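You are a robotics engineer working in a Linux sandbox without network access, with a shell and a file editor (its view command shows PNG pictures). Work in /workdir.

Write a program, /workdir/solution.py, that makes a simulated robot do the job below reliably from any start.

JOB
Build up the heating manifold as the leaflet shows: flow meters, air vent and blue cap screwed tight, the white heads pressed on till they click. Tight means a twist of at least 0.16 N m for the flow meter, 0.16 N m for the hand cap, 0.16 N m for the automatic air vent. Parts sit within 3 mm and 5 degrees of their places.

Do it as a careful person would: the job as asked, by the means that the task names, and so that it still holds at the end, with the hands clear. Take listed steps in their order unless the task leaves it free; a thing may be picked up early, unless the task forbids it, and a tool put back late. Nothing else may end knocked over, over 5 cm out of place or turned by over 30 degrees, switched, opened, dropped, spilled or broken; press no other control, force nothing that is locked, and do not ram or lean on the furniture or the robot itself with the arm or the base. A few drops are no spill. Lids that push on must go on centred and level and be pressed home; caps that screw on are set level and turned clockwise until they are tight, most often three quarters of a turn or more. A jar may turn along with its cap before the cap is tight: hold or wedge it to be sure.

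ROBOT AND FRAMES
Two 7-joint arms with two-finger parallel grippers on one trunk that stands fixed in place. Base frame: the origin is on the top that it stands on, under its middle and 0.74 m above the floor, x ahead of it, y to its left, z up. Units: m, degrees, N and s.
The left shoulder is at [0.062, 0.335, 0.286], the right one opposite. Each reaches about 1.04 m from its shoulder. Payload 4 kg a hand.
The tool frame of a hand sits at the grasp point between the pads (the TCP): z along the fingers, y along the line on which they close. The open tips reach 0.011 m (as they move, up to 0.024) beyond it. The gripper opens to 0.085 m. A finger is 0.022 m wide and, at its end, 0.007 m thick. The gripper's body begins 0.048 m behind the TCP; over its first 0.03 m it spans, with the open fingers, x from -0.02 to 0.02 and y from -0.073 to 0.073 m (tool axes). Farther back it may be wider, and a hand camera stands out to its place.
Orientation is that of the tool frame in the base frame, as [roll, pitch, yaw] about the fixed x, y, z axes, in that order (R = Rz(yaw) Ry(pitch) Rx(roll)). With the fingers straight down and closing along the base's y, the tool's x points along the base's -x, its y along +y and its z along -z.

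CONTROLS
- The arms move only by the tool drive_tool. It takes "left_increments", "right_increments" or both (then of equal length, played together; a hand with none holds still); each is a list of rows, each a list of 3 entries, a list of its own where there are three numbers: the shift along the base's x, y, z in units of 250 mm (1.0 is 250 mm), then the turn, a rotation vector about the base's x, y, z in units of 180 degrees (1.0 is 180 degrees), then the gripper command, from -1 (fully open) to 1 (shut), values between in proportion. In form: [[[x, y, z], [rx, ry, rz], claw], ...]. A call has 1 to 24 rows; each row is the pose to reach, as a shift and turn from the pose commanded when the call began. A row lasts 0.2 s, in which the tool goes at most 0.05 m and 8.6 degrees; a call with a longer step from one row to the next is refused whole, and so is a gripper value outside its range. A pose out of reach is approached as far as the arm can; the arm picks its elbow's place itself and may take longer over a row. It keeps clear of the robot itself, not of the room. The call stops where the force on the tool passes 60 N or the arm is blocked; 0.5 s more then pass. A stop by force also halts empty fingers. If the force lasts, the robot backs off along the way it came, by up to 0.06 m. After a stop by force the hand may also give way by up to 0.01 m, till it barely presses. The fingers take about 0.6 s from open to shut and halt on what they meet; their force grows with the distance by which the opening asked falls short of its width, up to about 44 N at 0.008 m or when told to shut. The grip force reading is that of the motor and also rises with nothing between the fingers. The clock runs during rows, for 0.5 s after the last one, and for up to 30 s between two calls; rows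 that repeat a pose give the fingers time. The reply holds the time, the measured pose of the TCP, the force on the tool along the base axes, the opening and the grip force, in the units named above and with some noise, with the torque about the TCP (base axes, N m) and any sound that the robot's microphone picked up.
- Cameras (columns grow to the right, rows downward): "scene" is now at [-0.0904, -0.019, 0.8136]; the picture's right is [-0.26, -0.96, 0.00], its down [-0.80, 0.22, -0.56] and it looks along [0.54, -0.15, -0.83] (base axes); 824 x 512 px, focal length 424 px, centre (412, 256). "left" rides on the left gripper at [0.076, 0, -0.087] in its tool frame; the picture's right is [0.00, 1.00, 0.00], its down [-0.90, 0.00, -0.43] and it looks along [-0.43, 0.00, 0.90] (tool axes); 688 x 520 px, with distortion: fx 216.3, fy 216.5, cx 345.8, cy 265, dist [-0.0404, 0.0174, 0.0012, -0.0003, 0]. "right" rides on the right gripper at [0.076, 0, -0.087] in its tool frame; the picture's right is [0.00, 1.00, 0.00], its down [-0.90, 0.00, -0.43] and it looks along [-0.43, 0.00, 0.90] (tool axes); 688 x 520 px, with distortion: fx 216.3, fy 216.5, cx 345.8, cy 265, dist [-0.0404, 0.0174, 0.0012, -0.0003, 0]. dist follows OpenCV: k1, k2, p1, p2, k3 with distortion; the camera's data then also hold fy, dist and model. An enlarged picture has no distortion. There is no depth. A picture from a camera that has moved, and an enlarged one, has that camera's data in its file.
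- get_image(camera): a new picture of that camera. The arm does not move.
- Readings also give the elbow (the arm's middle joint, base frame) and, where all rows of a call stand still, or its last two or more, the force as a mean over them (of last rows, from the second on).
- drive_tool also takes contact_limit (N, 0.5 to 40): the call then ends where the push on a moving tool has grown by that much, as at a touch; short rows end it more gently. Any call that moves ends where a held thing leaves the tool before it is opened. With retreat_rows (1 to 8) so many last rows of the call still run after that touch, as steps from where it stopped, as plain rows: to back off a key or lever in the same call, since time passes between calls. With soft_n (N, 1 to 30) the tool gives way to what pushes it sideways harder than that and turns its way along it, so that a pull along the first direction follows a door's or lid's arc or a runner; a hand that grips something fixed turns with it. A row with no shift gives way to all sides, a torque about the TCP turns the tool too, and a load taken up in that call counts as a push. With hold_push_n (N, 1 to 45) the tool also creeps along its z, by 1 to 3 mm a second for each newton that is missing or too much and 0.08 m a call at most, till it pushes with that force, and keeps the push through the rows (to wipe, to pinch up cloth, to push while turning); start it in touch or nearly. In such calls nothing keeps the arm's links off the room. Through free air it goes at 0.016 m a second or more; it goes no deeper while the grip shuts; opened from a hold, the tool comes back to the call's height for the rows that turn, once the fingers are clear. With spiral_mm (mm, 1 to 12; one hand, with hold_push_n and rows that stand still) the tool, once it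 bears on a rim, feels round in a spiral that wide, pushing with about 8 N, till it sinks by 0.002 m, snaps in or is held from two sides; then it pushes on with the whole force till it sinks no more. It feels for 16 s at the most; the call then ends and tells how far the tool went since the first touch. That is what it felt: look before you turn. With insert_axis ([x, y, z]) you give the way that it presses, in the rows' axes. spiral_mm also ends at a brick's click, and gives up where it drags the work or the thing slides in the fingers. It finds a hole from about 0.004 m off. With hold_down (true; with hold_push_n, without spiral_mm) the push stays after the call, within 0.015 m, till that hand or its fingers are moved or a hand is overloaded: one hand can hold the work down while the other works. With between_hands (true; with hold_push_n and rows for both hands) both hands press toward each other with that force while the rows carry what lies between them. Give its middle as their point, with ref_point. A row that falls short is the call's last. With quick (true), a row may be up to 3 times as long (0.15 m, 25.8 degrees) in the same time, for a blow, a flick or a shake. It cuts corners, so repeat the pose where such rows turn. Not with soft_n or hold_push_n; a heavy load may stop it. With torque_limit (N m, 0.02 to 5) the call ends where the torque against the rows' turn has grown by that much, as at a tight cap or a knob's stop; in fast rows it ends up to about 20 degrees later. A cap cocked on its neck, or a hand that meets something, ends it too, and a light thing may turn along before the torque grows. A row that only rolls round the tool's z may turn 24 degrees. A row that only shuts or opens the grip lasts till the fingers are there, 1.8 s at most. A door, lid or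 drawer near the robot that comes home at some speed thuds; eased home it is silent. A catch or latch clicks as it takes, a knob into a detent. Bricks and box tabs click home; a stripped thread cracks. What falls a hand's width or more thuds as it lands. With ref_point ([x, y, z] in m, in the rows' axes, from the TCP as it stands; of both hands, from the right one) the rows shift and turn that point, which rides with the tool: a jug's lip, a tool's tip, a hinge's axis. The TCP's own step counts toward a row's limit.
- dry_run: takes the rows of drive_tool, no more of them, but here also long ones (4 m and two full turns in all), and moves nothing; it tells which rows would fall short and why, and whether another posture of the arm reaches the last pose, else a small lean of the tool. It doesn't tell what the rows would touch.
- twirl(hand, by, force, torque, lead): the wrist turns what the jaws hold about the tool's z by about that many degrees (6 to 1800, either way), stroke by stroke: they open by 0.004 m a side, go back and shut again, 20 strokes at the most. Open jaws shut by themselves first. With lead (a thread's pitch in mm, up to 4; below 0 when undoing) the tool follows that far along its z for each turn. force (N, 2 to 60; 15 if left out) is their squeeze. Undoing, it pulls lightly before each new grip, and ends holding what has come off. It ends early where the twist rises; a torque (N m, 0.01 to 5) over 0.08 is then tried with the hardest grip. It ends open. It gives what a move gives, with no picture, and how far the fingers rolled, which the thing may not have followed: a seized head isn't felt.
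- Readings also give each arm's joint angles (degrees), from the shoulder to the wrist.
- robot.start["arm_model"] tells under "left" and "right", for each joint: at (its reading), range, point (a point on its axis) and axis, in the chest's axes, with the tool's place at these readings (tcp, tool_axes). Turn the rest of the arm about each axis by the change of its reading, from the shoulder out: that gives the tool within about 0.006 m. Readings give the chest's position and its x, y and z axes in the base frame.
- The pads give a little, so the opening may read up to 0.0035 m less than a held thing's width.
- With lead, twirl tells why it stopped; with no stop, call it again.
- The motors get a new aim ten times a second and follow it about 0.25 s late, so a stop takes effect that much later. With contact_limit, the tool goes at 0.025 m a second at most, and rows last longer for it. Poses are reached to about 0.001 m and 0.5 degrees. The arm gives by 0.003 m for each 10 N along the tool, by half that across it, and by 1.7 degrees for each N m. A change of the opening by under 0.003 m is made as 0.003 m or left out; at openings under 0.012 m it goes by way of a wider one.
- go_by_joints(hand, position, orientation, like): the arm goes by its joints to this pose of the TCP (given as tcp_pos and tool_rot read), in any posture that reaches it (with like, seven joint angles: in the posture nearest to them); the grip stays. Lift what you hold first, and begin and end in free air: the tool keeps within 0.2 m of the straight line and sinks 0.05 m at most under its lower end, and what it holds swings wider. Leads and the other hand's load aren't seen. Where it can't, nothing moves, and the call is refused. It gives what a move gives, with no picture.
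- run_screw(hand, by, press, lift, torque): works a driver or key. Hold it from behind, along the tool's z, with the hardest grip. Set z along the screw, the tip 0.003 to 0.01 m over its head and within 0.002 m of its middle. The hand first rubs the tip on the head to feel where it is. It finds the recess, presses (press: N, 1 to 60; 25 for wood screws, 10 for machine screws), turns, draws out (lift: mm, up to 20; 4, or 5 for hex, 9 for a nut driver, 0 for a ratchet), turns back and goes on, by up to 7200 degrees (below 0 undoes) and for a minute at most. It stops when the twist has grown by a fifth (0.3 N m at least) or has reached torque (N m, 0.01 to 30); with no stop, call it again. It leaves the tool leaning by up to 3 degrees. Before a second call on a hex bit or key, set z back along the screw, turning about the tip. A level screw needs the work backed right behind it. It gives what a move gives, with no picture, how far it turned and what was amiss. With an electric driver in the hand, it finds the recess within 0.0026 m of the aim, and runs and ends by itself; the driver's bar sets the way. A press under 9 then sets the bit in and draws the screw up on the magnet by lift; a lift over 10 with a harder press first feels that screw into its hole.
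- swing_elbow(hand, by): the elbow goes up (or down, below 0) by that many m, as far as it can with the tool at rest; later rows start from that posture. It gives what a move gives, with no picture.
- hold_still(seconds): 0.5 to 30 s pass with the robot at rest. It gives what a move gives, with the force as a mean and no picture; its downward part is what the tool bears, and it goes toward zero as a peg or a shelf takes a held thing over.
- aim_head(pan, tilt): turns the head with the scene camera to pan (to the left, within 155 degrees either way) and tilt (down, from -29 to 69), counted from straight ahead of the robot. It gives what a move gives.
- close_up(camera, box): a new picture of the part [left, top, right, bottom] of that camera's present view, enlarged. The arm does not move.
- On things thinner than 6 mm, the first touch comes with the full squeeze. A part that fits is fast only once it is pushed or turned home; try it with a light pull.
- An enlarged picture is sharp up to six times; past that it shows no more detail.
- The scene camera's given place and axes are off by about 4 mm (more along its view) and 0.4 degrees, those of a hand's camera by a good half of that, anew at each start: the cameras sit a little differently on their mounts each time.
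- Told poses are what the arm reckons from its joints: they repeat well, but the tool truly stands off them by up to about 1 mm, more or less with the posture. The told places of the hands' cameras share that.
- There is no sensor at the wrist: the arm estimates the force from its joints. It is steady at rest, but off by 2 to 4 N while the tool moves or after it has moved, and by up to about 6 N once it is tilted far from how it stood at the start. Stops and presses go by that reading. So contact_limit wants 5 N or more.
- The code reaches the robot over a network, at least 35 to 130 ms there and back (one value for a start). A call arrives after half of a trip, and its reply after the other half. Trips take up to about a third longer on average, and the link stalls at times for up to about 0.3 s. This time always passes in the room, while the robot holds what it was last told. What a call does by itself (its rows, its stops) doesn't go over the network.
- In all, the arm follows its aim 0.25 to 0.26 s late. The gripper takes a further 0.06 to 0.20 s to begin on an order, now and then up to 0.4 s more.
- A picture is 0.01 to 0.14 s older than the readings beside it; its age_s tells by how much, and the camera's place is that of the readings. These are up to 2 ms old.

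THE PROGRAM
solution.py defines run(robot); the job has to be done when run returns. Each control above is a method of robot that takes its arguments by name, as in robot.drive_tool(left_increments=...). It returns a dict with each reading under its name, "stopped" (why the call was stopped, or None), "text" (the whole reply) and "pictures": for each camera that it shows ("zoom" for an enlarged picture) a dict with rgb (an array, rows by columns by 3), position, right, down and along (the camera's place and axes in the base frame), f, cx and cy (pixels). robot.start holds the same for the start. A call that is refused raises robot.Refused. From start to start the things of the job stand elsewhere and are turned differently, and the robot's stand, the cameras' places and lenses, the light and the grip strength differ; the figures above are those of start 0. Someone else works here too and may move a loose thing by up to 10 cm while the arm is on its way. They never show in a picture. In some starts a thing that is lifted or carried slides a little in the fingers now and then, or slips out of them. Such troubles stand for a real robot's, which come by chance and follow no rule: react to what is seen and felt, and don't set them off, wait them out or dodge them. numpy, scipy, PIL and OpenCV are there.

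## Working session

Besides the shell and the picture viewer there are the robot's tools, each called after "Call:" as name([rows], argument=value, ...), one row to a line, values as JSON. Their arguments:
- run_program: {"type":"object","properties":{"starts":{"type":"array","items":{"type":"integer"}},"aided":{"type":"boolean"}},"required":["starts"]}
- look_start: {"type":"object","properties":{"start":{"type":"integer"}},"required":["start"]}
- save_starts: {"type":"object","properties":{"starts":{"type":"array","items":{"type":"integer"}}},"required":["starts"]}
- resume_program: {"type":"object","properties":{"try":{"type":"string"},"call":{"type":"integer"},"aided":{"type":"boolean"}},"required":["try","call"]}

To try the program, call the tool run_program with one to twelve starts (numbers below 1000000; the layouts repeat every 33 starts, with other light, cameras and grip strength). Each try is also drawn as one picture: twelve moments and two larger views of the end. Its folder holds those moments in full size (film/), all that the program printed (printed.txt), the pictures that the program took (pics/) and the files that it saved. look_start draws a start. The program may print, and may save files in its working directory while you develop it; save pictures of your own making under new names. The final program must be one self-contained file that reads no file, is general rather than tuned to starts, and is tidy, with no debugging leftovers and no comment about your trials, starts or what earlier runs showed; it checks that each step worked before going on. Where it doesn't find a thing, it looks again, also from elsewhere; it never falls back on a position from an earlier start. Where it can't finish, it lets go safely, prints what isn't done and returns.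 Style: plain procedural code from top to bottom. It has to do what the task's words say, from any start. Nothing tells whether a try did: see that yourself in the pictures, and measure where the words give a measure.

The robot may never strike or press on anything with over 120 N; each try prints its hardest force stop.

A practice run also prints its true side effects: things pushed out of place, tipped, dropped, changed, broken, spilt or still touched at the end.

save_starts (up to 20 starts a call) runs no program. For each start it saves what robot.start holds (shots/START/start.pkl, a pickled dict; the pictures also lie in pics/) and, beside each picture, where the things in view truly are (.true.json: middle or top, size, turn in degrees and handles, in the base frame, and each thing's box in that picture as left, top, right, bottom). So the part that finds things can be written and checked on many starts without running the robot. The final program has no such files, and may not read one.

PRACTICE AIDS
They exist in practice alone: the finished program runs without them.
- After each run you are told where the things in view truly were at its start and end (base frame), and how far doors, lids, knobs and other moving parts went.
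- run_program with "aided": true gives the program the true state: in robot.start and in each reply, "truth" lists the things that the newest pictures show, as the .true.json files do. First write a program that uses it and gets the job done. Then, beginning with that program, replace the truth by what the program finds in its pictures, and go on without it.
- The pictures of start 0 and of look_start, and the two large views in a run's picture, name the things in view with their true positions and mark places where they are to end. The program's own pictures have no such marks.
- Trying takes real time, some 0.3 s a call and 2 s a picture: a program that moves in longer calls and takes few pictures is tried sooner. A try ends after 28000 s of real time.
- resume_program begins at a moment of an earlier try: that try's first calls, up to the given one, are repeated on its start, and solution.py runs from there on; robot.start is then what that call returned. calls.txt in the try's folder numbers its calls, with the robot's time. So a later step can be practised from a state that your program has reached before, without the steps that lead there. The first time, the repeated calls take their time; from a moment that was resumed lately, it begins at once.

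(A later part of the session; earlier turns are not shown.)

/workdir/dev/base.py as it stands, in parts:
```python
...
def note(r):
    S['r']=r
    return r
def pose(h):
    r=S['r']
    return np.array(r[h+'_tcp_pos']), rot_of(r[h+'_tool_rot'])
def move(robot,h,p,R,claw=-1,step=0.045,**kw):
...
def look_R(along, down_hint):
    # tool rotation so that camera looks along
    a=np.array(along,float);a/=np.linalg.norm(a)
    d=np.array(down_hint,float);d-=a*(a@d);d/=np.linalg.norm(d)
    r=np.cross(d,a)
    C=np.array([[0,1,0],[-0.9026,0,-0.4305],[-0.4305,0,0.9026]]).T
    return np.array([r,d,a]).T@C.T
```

View /workdir/pics/all0.png

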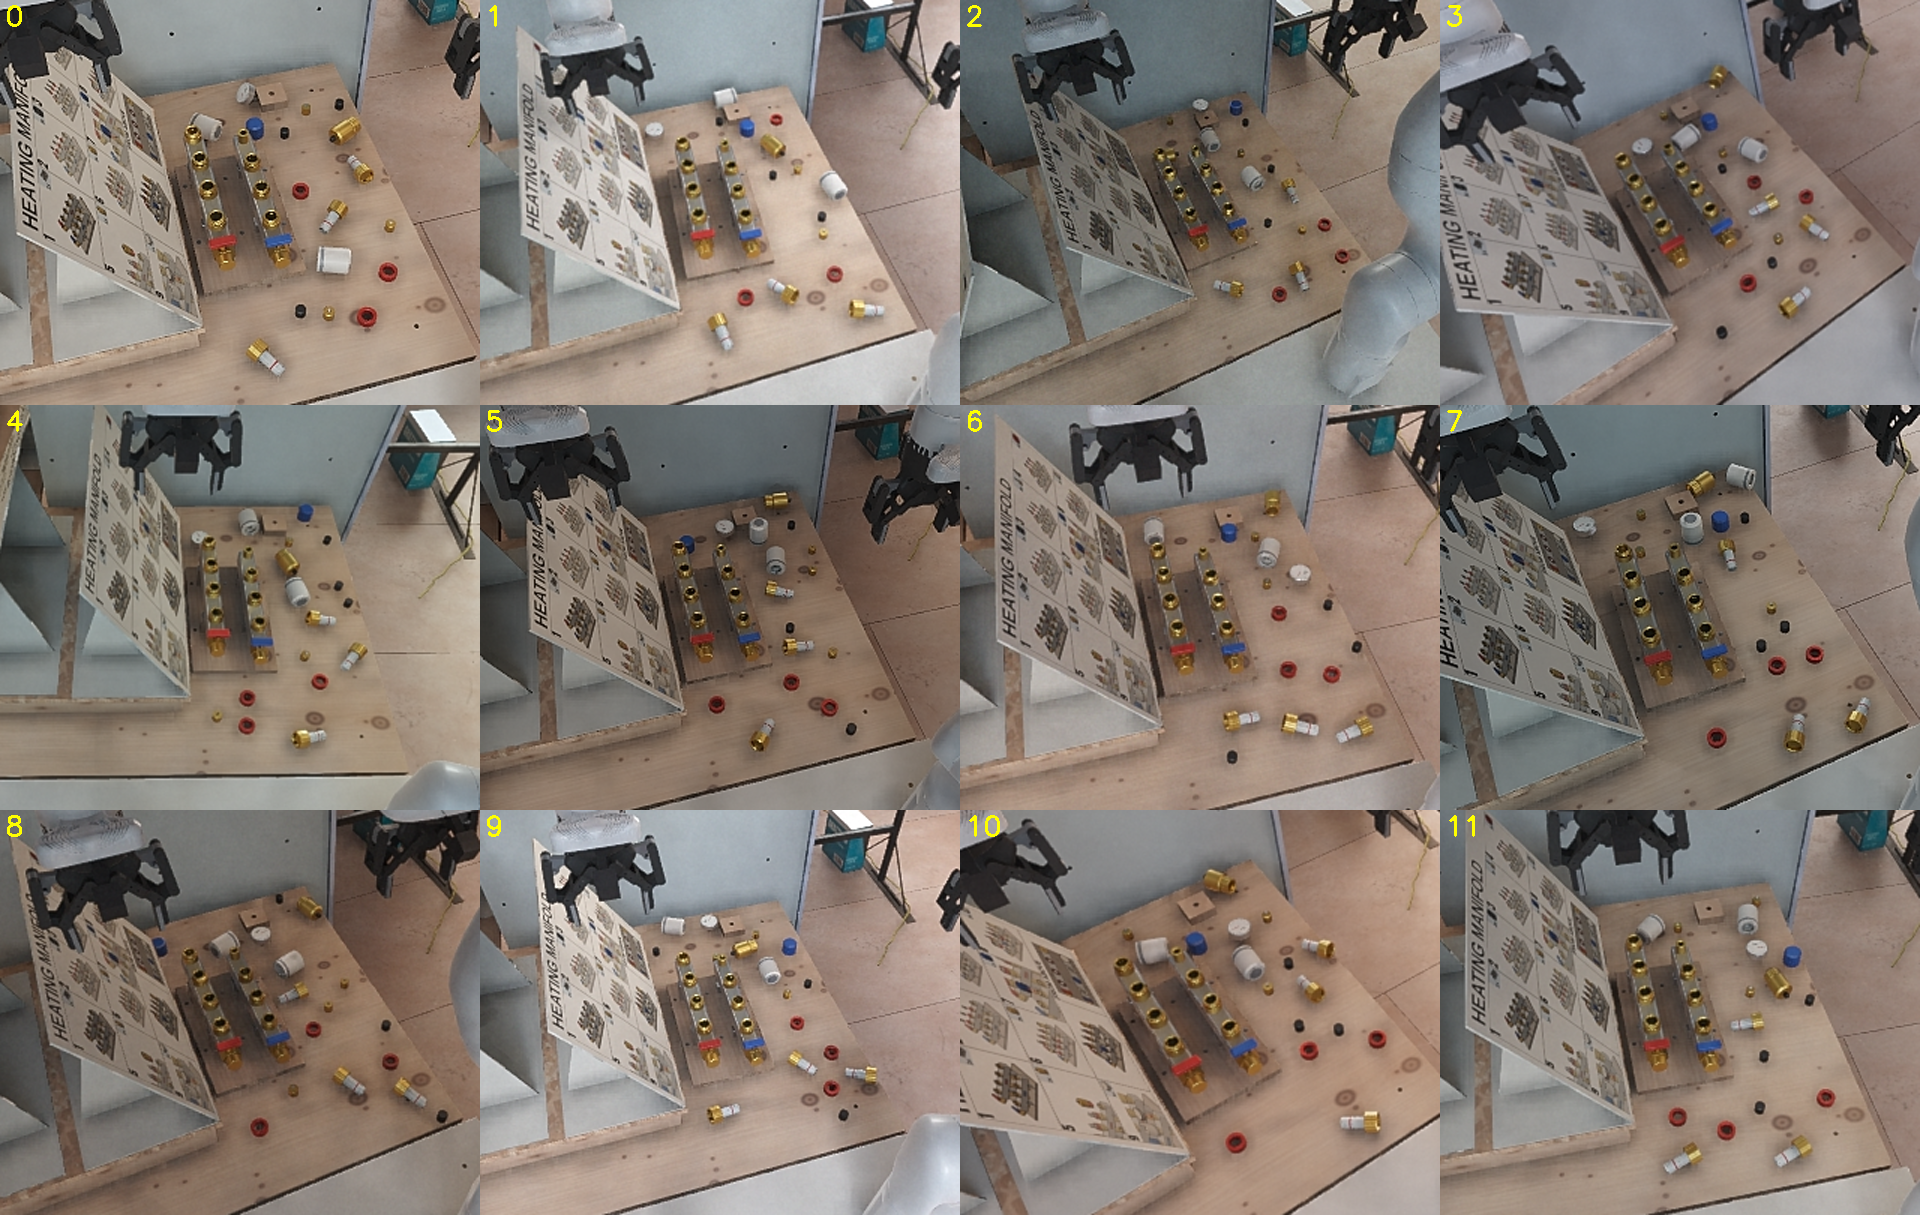

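View /workdir/pics/all1.png

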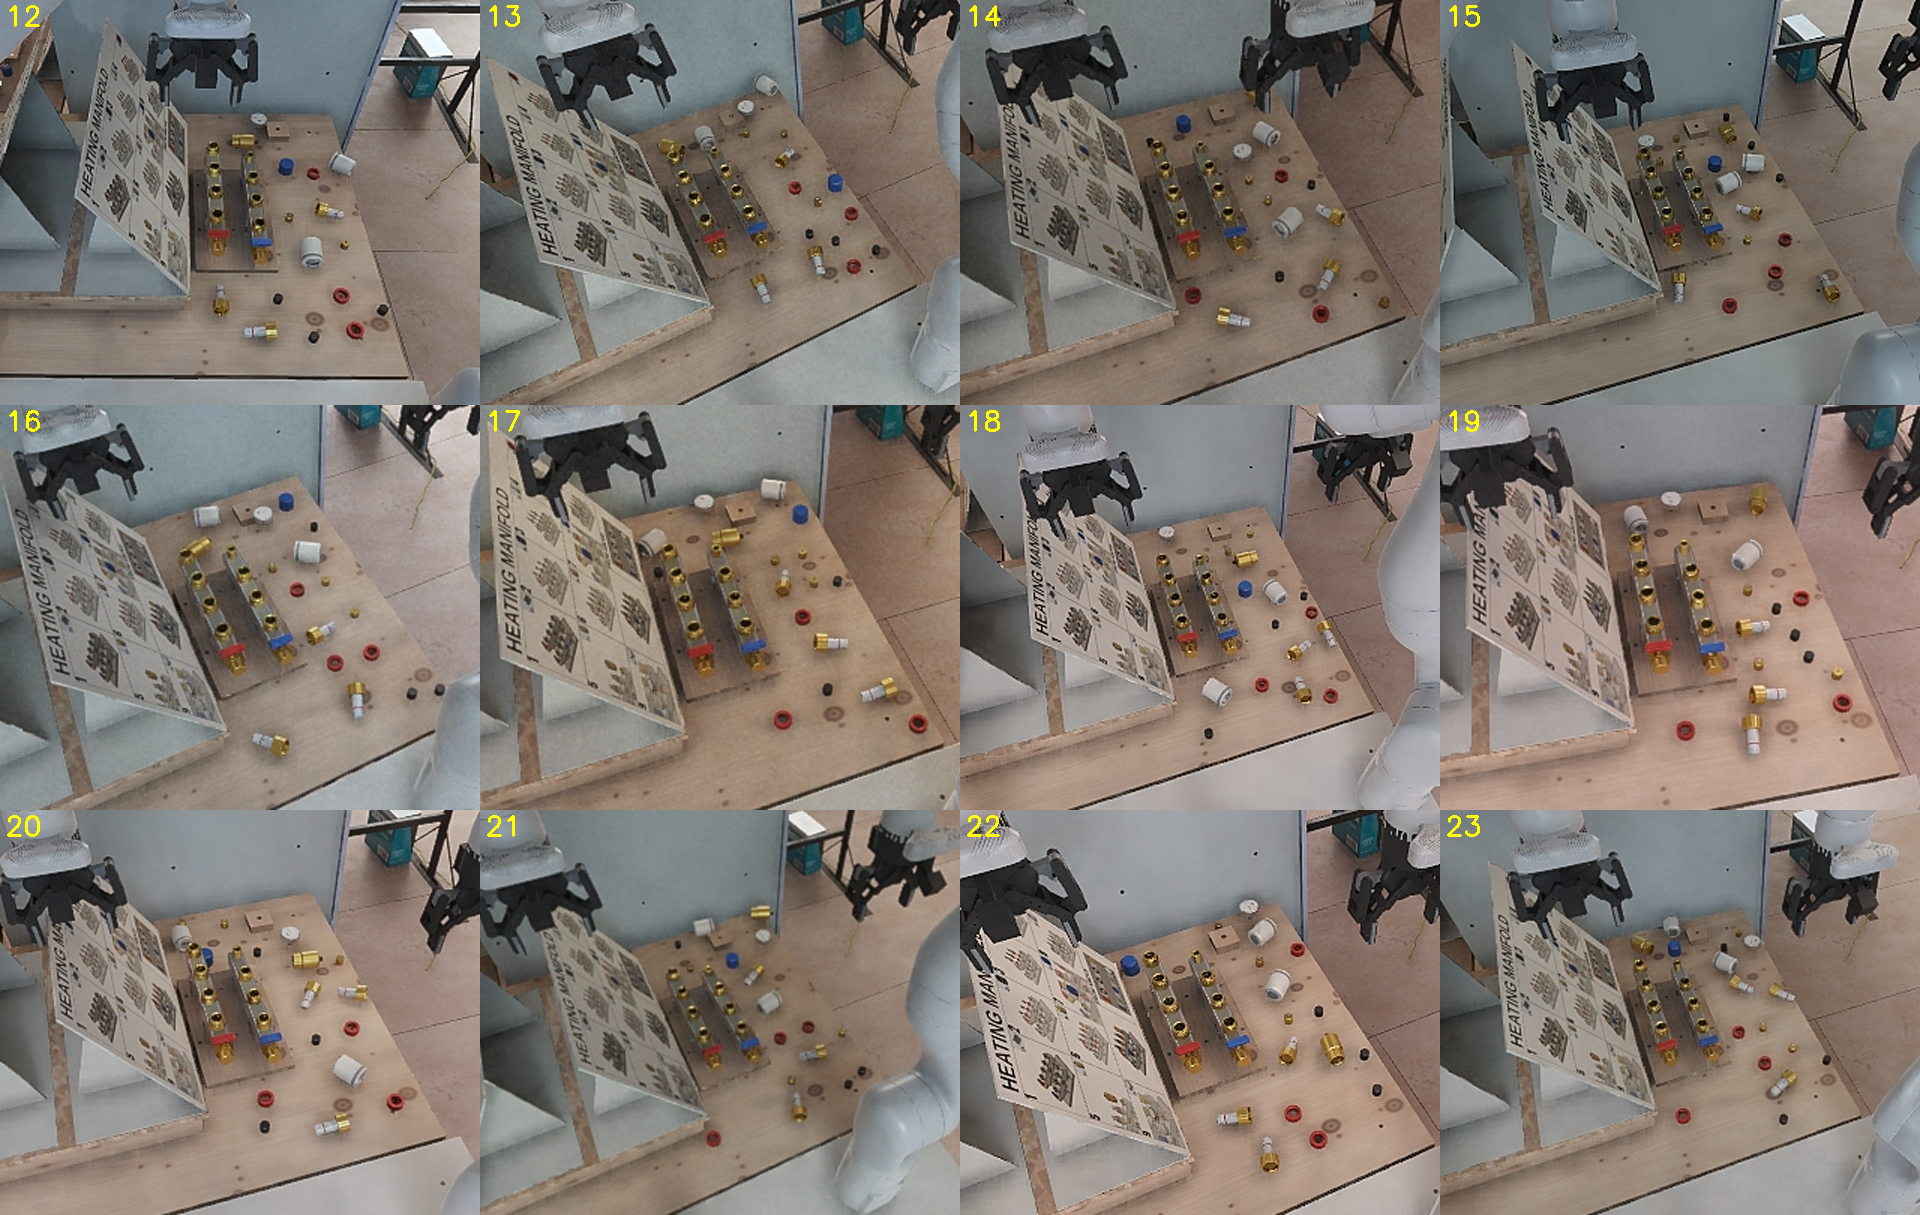

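View /workdir/pics/all2.png

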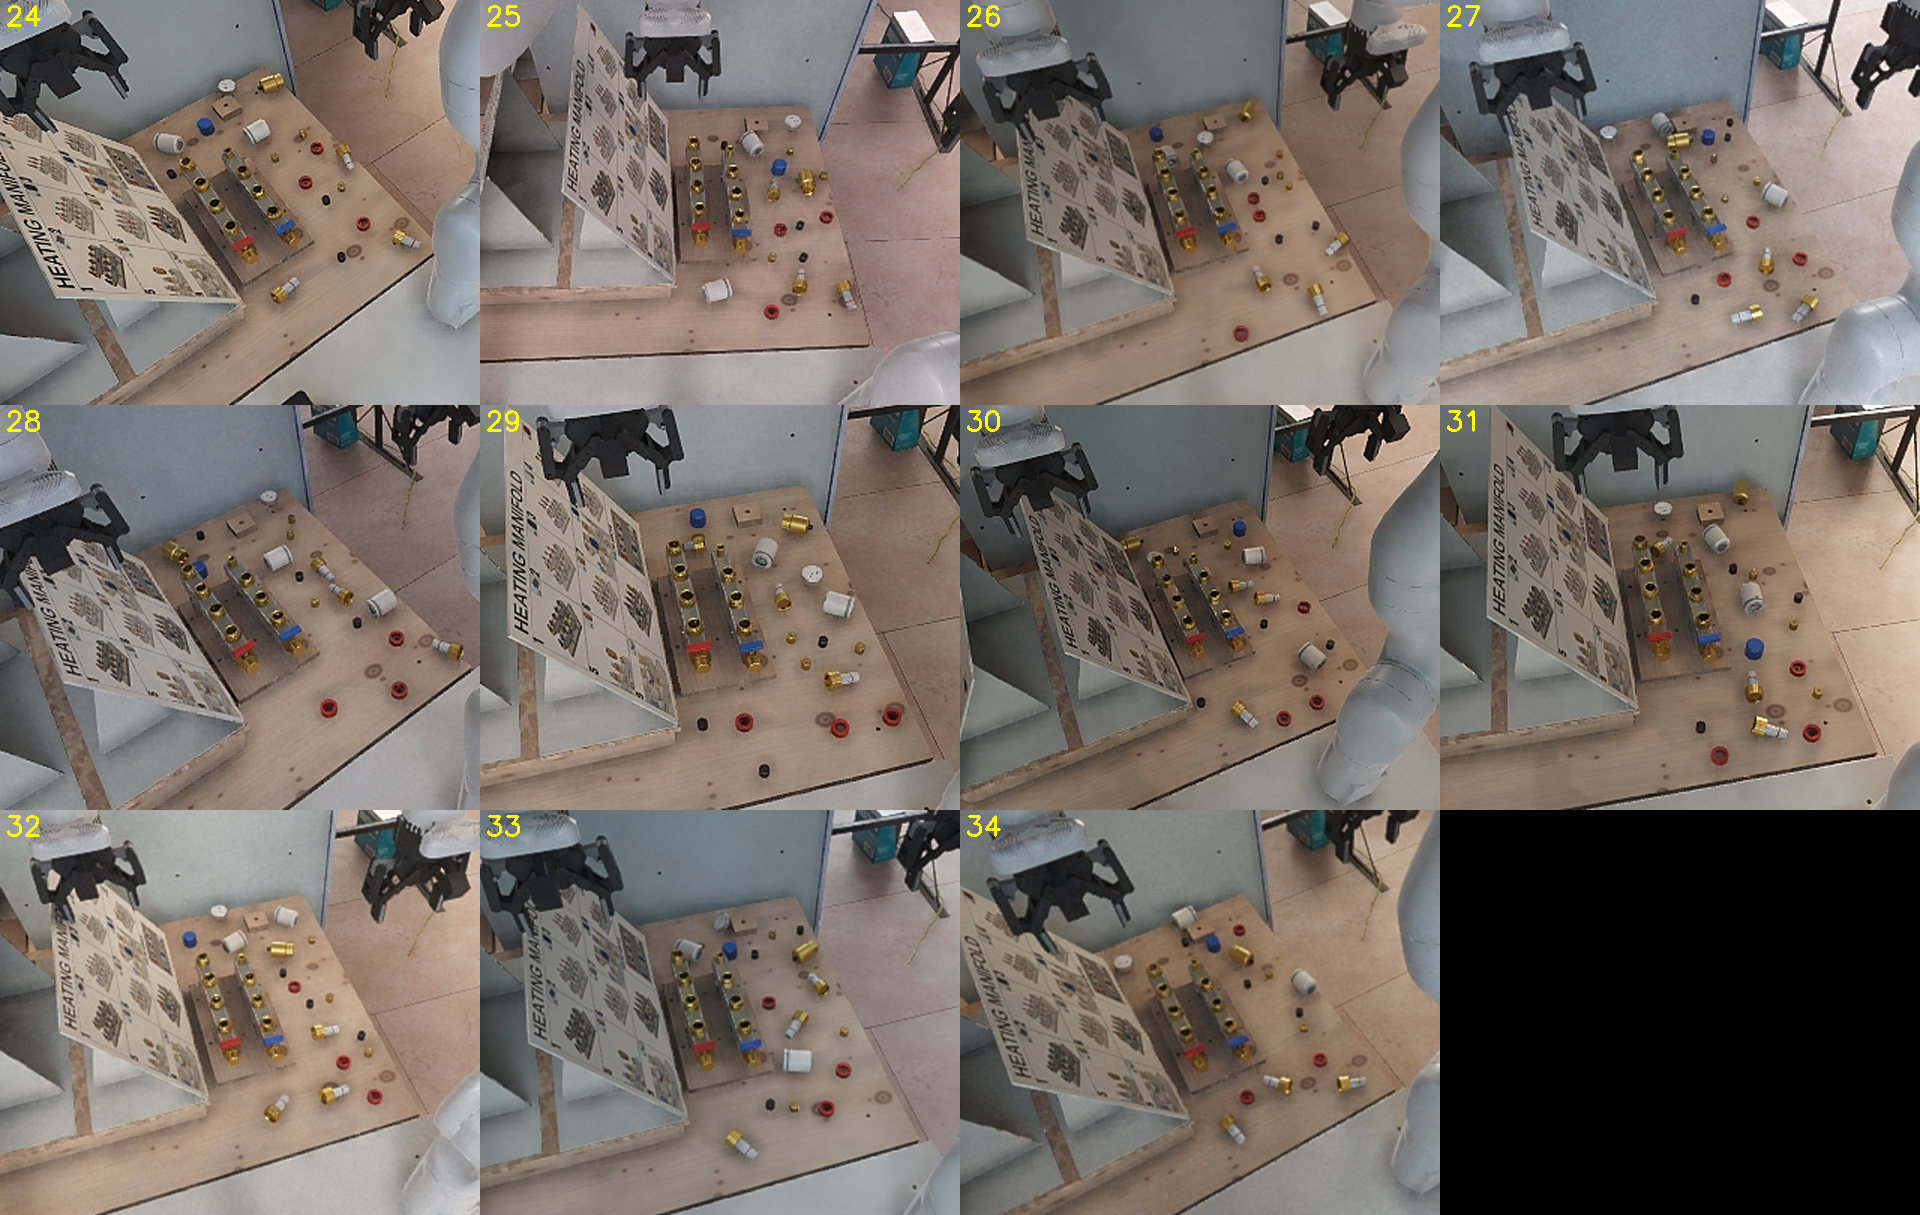

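```bash
cd /workdir; cat >> dev/base.py <<'E'
CAM=np.array([0.076,0,-0.087])
def proj(pic,P):
    d=np.atleast_2d(P)-pic['position']
    x,y,z=d@pic['right'],d@pic['down'],d@pic['along']
    x,y=x/z,y/z
    if 'dist' in pic:
        k1,k2,p1,p2,k3=pic['dist']; r2=x*x+y*y; g=1+k1*r2+k2*r2*r2+k3*r2**3
        x,y=x*g+2*p1*x*y+p2*(r2+2*x*x), y*g+p1*(r2+2*y*y)+2*p2*x*y
    return np.stack([pic['cx']+pic['f']*x,pic['cy']+pic.get('fy',pic['f'])*y],-1)
def cam_now(robot,h):
    p,R=pose(h); s=robot.start['pictures'][h]
    c={k:s[k] for k in('f','fy','cx','cy','dist')}
    c.update(position=p+R@CAM,right=R@[0,1,0],down=R@[-0.9026,0,-0.4305],along=R@[-0.4305,0,0.9026])
    return c
def zoom_at(robot,h,P,w=116):
    u,v=proj(cam_now(robot,h),P)[0]
    hh=w*0.75
    l=int(np.clip(u-w/2,0,688-w)); t=int(np.clip(v-hh/2,0,520-hh))
    return robot.close_up(camera=h,box=[l,t,int(l+w),int(t+hh)])
E
cat dev/base.py > solution.py; cat >> solution.py <<'E'
def run(robot):
    note(robot.start)
    p,R=pose('left')
    r=move(robot,'left',[0.35,0.45,0.42],R)
    print(robot.start['truth'])
    # top-down views
    R=look_R([0,0,-1],[1,0,0])
    for cam in [[0.36,-0.24,0.28],[0.65,-0.24,0.28]]:
        r=move(robot,'right',np.array(cam)-R@CAM,R)
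        print(r['right_tcp_pos'],r['right_joint angles'])
        robot.get_image(camera='right')
        r=robot.close_up(camera='right',box=[172,130,516,390])
        print([(t['name'],t['centre']) for t in r['truth']])
    for P in [[0.787,-0.206,0.013],[0.77,-0.26,0.01],[0.68,-0.19,0.01],[0.66,-0.35,0.01]]:
        r=zoom_at(robot,'right',P)
        print(r['truth'])
    # side view of the manifold from the right
    R=look_R([0,1,-0.25],[0,0,1])
    R=look_R([0,1,-0.1],[0,0,1])
    move(robot,'right',np.array([0.52,-0.40,0.28])-R@CAM,R)
    r=move(robot,'right',np.array([0.52,-0.42,0.12])-R@CAM,R)
    print(r['text'])
    robot.get_image(camera='right')
    for P in [[0.44,-0.155,0.06],[0.52,-0.155,0.06],[0.60,-0.155,0.06],[0.479,-0.264,0.013],[0.399,-0.241,0.019],[0.551,-0.234,0.006],[0.683,-0.244,0.009],[0.68,-0.19,0.01]]:
        zoom_at(robot,'right',P)
E
```

```text
(no output)
```

Call:
run_program(starts=[0], aided=true)

```text
start 0: the program ran to its end; ended at 15 s after 22 calls; force stops 0; side effects: none; picture: runs/006_start0/film.png
truly, at the start (base frame, m): heating manifold middle [0.524, -0.12, 0.053], turned 0.0 degrees; seat bush middle [0.683, -0.244, 0.009], turned 21.0 degrees; lock ring middle [0.301, -0.26, 0.006], turned 93.0 degrees; valve insert middle [0.319, -0.208, 0.011], turned -141.0 degrees; seat bush middle [0.333, -0.17, 0.009], turned 144.0 degrees; lock ring middle [0.364, -0.316, 0.006], turned 46.0 degrees; valve insert middle [0.443, -0.349, 0.011], turned 58.0 degrees; seat bush middle [0.726, -0.36, 0.009], turned -56.0 degrees; lock ring middle [0.551, -0.234, 0.006], turned 4.0 degrees; valve insert middle [0.729, -0.297, 0.011], turned -27.0 degrees; dial thermometer middle [0.787, -0.206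, 0.013], turned -10.0 degrees; flow meter middle [0.479, -0.264, 0.013], turned 131.0 degrees; flow meter middle [0.272, -0.104, 0.013], turned -146.0 degrees; flow meter middle [0.568, -0.341, 0.013], turned 7.0 degrees; actuator head middle [0.399, -0.241, 0.019], turned 69.0 degrees; actuator head middle [0.722, -0.112, 0.019], turned 48.0 degrees
truly, at the end (base frame, m): heating manifold middle [0.524, -0.12, 0.053], turned 0.0 degrees; seat bush middle [0.683, -0.244, 0.009], turned 21.0 degrees; lock ring middle [0.301, -0.26, 0.006], turned 93.0 degrees; valve insert middle [0.319, -0.208, 0.011], turned -141.0 degrees; seat bush middle [0.333, -0.17, 0.009], turned 144.0 degrees; lock ring middle [0.364, -0.316, 0.006], turned 46.0 degrees; valve insert middle [0.443, -0.349, 0.011], turned 58.0 degrees; seat bush middle [0.726, -0.36, 0.009], turned -56.0 degrees; lock ring middle [0.551, -0.234, 0.006], turned 4.0 degrees; valve insert middle [0.729, -0.297, 0.011], turned -27.0 degrees; dial thermometer middle [0.787, -0.206, 0.013], turned -10.0 degrees; flow meter middle [0.479, -0.264, 0.013], turned 131.0 degrees; flow meter middle [0.272, -0.104, 0.013], turned -146.0 degrees; flow meter middle [0.568, -0.341, 0.013], turned 7.0 degrees; actuator head middle [0.399, -0.241, 0.019], turned 69.0 degrees; actuator head middle [0.722, -0.112, 0.019], turned 48.0 degrees
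ush', 'centre': [0.333, -0.17, 0.009], 'size': [0.016, 0.016, 0.017], 'yaw': 144.0, 'tilt': 0, 'foot_top_z': [0.0, 0.017]}, {'name': 'lock ring', 'centre': [0.364, -0.316, 0.006], 'size': [0.027, 0.027, 0.012], 'yaw': 46.0, 'tilt': 0, 'foot_top_z': [0.0, 0.012]}, {'name': 'valve insert', 'centre': [0.443, -0.349, 0.011], 'size': [0.016, 0.016, 0.022], 'yaw': 58.0, 'tilt': 0, 'foot_top_z': [0.0, 0.022]}, {'name': 'seat bush', 'centre': [0.726, -0.36, 0.009], 'size': [0.016, 0.016, 0.017], 'yaw': -56.0, 'tilt': 0, 'foot_top_z': [0.0, 0.017]}, {'name': 'lock ring', 'centre': [0.551, -0.234, 0.006], 'size': [0.027, 0.027, 0.012], 'yaw': 4.0, 'tilt': 0, 'foot_top_z': [0.0, 0.012]}, {'name': 'valve insert', 'centre': [0.729, -0.297, 0.011], 'size': [0.016, 0.016, 0.022], 'yaw': -27.0, 'tilt': 0, 'foot_top_z': [0.0, 0.022]}, {'name': 'dial thermometer', 'centre': [0.787, -0.206, 0.013], 'size': [0.04, 0.04, 0.031], 'yaw': -10.0, 'tilt': 50, 'foot_top_z': [-0.015, 0.041]}, {'name': 'flow meter', 'centre': [0.479, -0.264, 0.013], 'size': [0.03, 0.03, 0.054], 'yaw': 131.0, 'tilt': 101, 'foot_top_z': [-0.007, 0.033]}, {'name': 'flow meter', 'centre': [0.272, -0.104, 0.013], 'size': [0.03, 0.03, 0.054], 'yaw': -146.0, 'tilt': 101, 'foot_top_z': [-0.007, 0.033]}, {'name': 'flow meter', 'centre': [0.568, -0.341, 0.013], 'size': [0.03, 0.03, 0.054], 'yaw': 7.0, 'tilt': 101, 'foot_top_z': [-0.007, 0.033]}, {'name': 'actuator head', 'centre': [0.399, -0.241, 0.019], 'size': [0.038, 0.038, 0.048], 'yaw': 69.0, 'tilt': 90, 'foot_top_z': [0.0, 0.038]}, {'name': 'actuator head', 'centre': [0.722, -0.112, 0.019], 'size': [0.038, 0.038, 0.048], 'yaw': 48.0, 'tilt': 90, 'foot_top_z': [0.0, 0.038]}]
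time: 14.6
left_tcp_pos: [0.3508, 0.4491, 0.4199]
left_tool_rot: [179.9, 0.0, -180.0]
left_ft_force: [-0.6, 0.7, -0.3]
left_ft_torque: [0.06, -0.14, 0.18]
left_opening: 0.0853
left_grasp_force: 0.0
left_joint angles: [-90.4, 24.6, -102.1, 84.3, 24.5, 100.2, 171.7]
left_elbow: [0.0461, 0.4999, 0.6712]
right_tcp_pos: [0.5202, -0.3055, 0.1389]
right_tool_rot: [179.9, 59.1, -90.0]
right_ft_force: [0.5, 1.2, 1.0]
right_ft_torque: [-0.27, -0.02, 0.04]
right_opening: 0.0853
right_grasp_force: 0.1
right_joint angles: [-14.1, 53.0, 22.9, 91.8, -61.4, 92.7, -24.8]
right_elbow: [0.3859, -0.418, 0.537]
right joints allow a turn about the tool's z of: [160.0, -300.0]
chest position: [-0.0003, 0.0, 0.2857]
chest axes: [[1.0, 0.0, 0.0], [0.0, 1.0, 0.0], [0.0, 0.0, 1.0]]
head pan, tilt: [-15.3, 55.6]
```

```bash
cd /workdir; cat > dev/mont.py <<'E'
import sys,cv2,numpy as np
# mont.py out cols scale rot files...
out,cols,sc,rot=sys.argv[1],int(sys.argv[2]),float(sys.argv[3]),int(sys.argv[4])
ims=[]
for f in sys.argv[5:]:
    im=cv2.imread(f)
    if rot: im=cv2.rotate(im,cv2.ROTATE_180)
    W,H=int(688*sc),int(520*sc)
    k=min(W/im.shape[1],H/im.shape[0])
    im=cv2.resize(im,None,fx=k,fy=k,interpolation=cv2.INTER_AREA if k<1 else cv2.INTER_CUBIC)
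    o=np.zeros((H,W,3),np.uint8); o[:im.shape[0],:im.shape[1]]=im[:H,:W]
    cv2.putText(o,f.split('/')[-1][:-4],(3,16),0,0.55,(0,255,255),1,cv2.LINE_AA)
    ims.append(o)
while len(ims)%cols: ims.append(ims[0]*0)
cv2.imwrite(out,np.vstack([np.hstack(ims[i:i+cols]) for i in range(0,len(ims),cols)]))
E
ls runs/006_start0/pics/*.png; P=runs/006_start0/pics; python3 dev/mont.py pics/m.png 3 0.9 0 $(ls $P/*.png | sed -n 4,12p);  python3 dev/mont.py pics/m2.png 3 0.9 1 $(ls $P/*.png | sed -n 13,20p)
```

```text
runs/006_start0/pics/000_left.png
runs/006_start0/pics/000_right.png
runs/006_start0/pics/000_scene.png
runs/006_start0/pics/004_right.png
runs/006_start0/pics/005_zoom.png
runs/006_start0/pics/007_right.png
runs/006_start0/pics/008_zoom.png
runs/006_start0/pics/009_zoom.png
runs/006_start0/pics/010_zoom.png
runs/006_start0/pics/011_zoom.png
runs/006_start0/pics/012_zoom.png
runs/006_start0/pics/016_right.png
runs/006_start0/pics/017_zoom.png
runs/006_start0/pics/018_zoom.png
runs/006_start0/pics/019_zoom.png
runs/006_start0/pics/020_zoom.png
runs/006_start0/pics/021_zoom.png
runs/006_start0/pics/022_zoom.png
runs/006_start0/pics/023_zoom.png
runs/006_start0/pics/024_zoom.png
```

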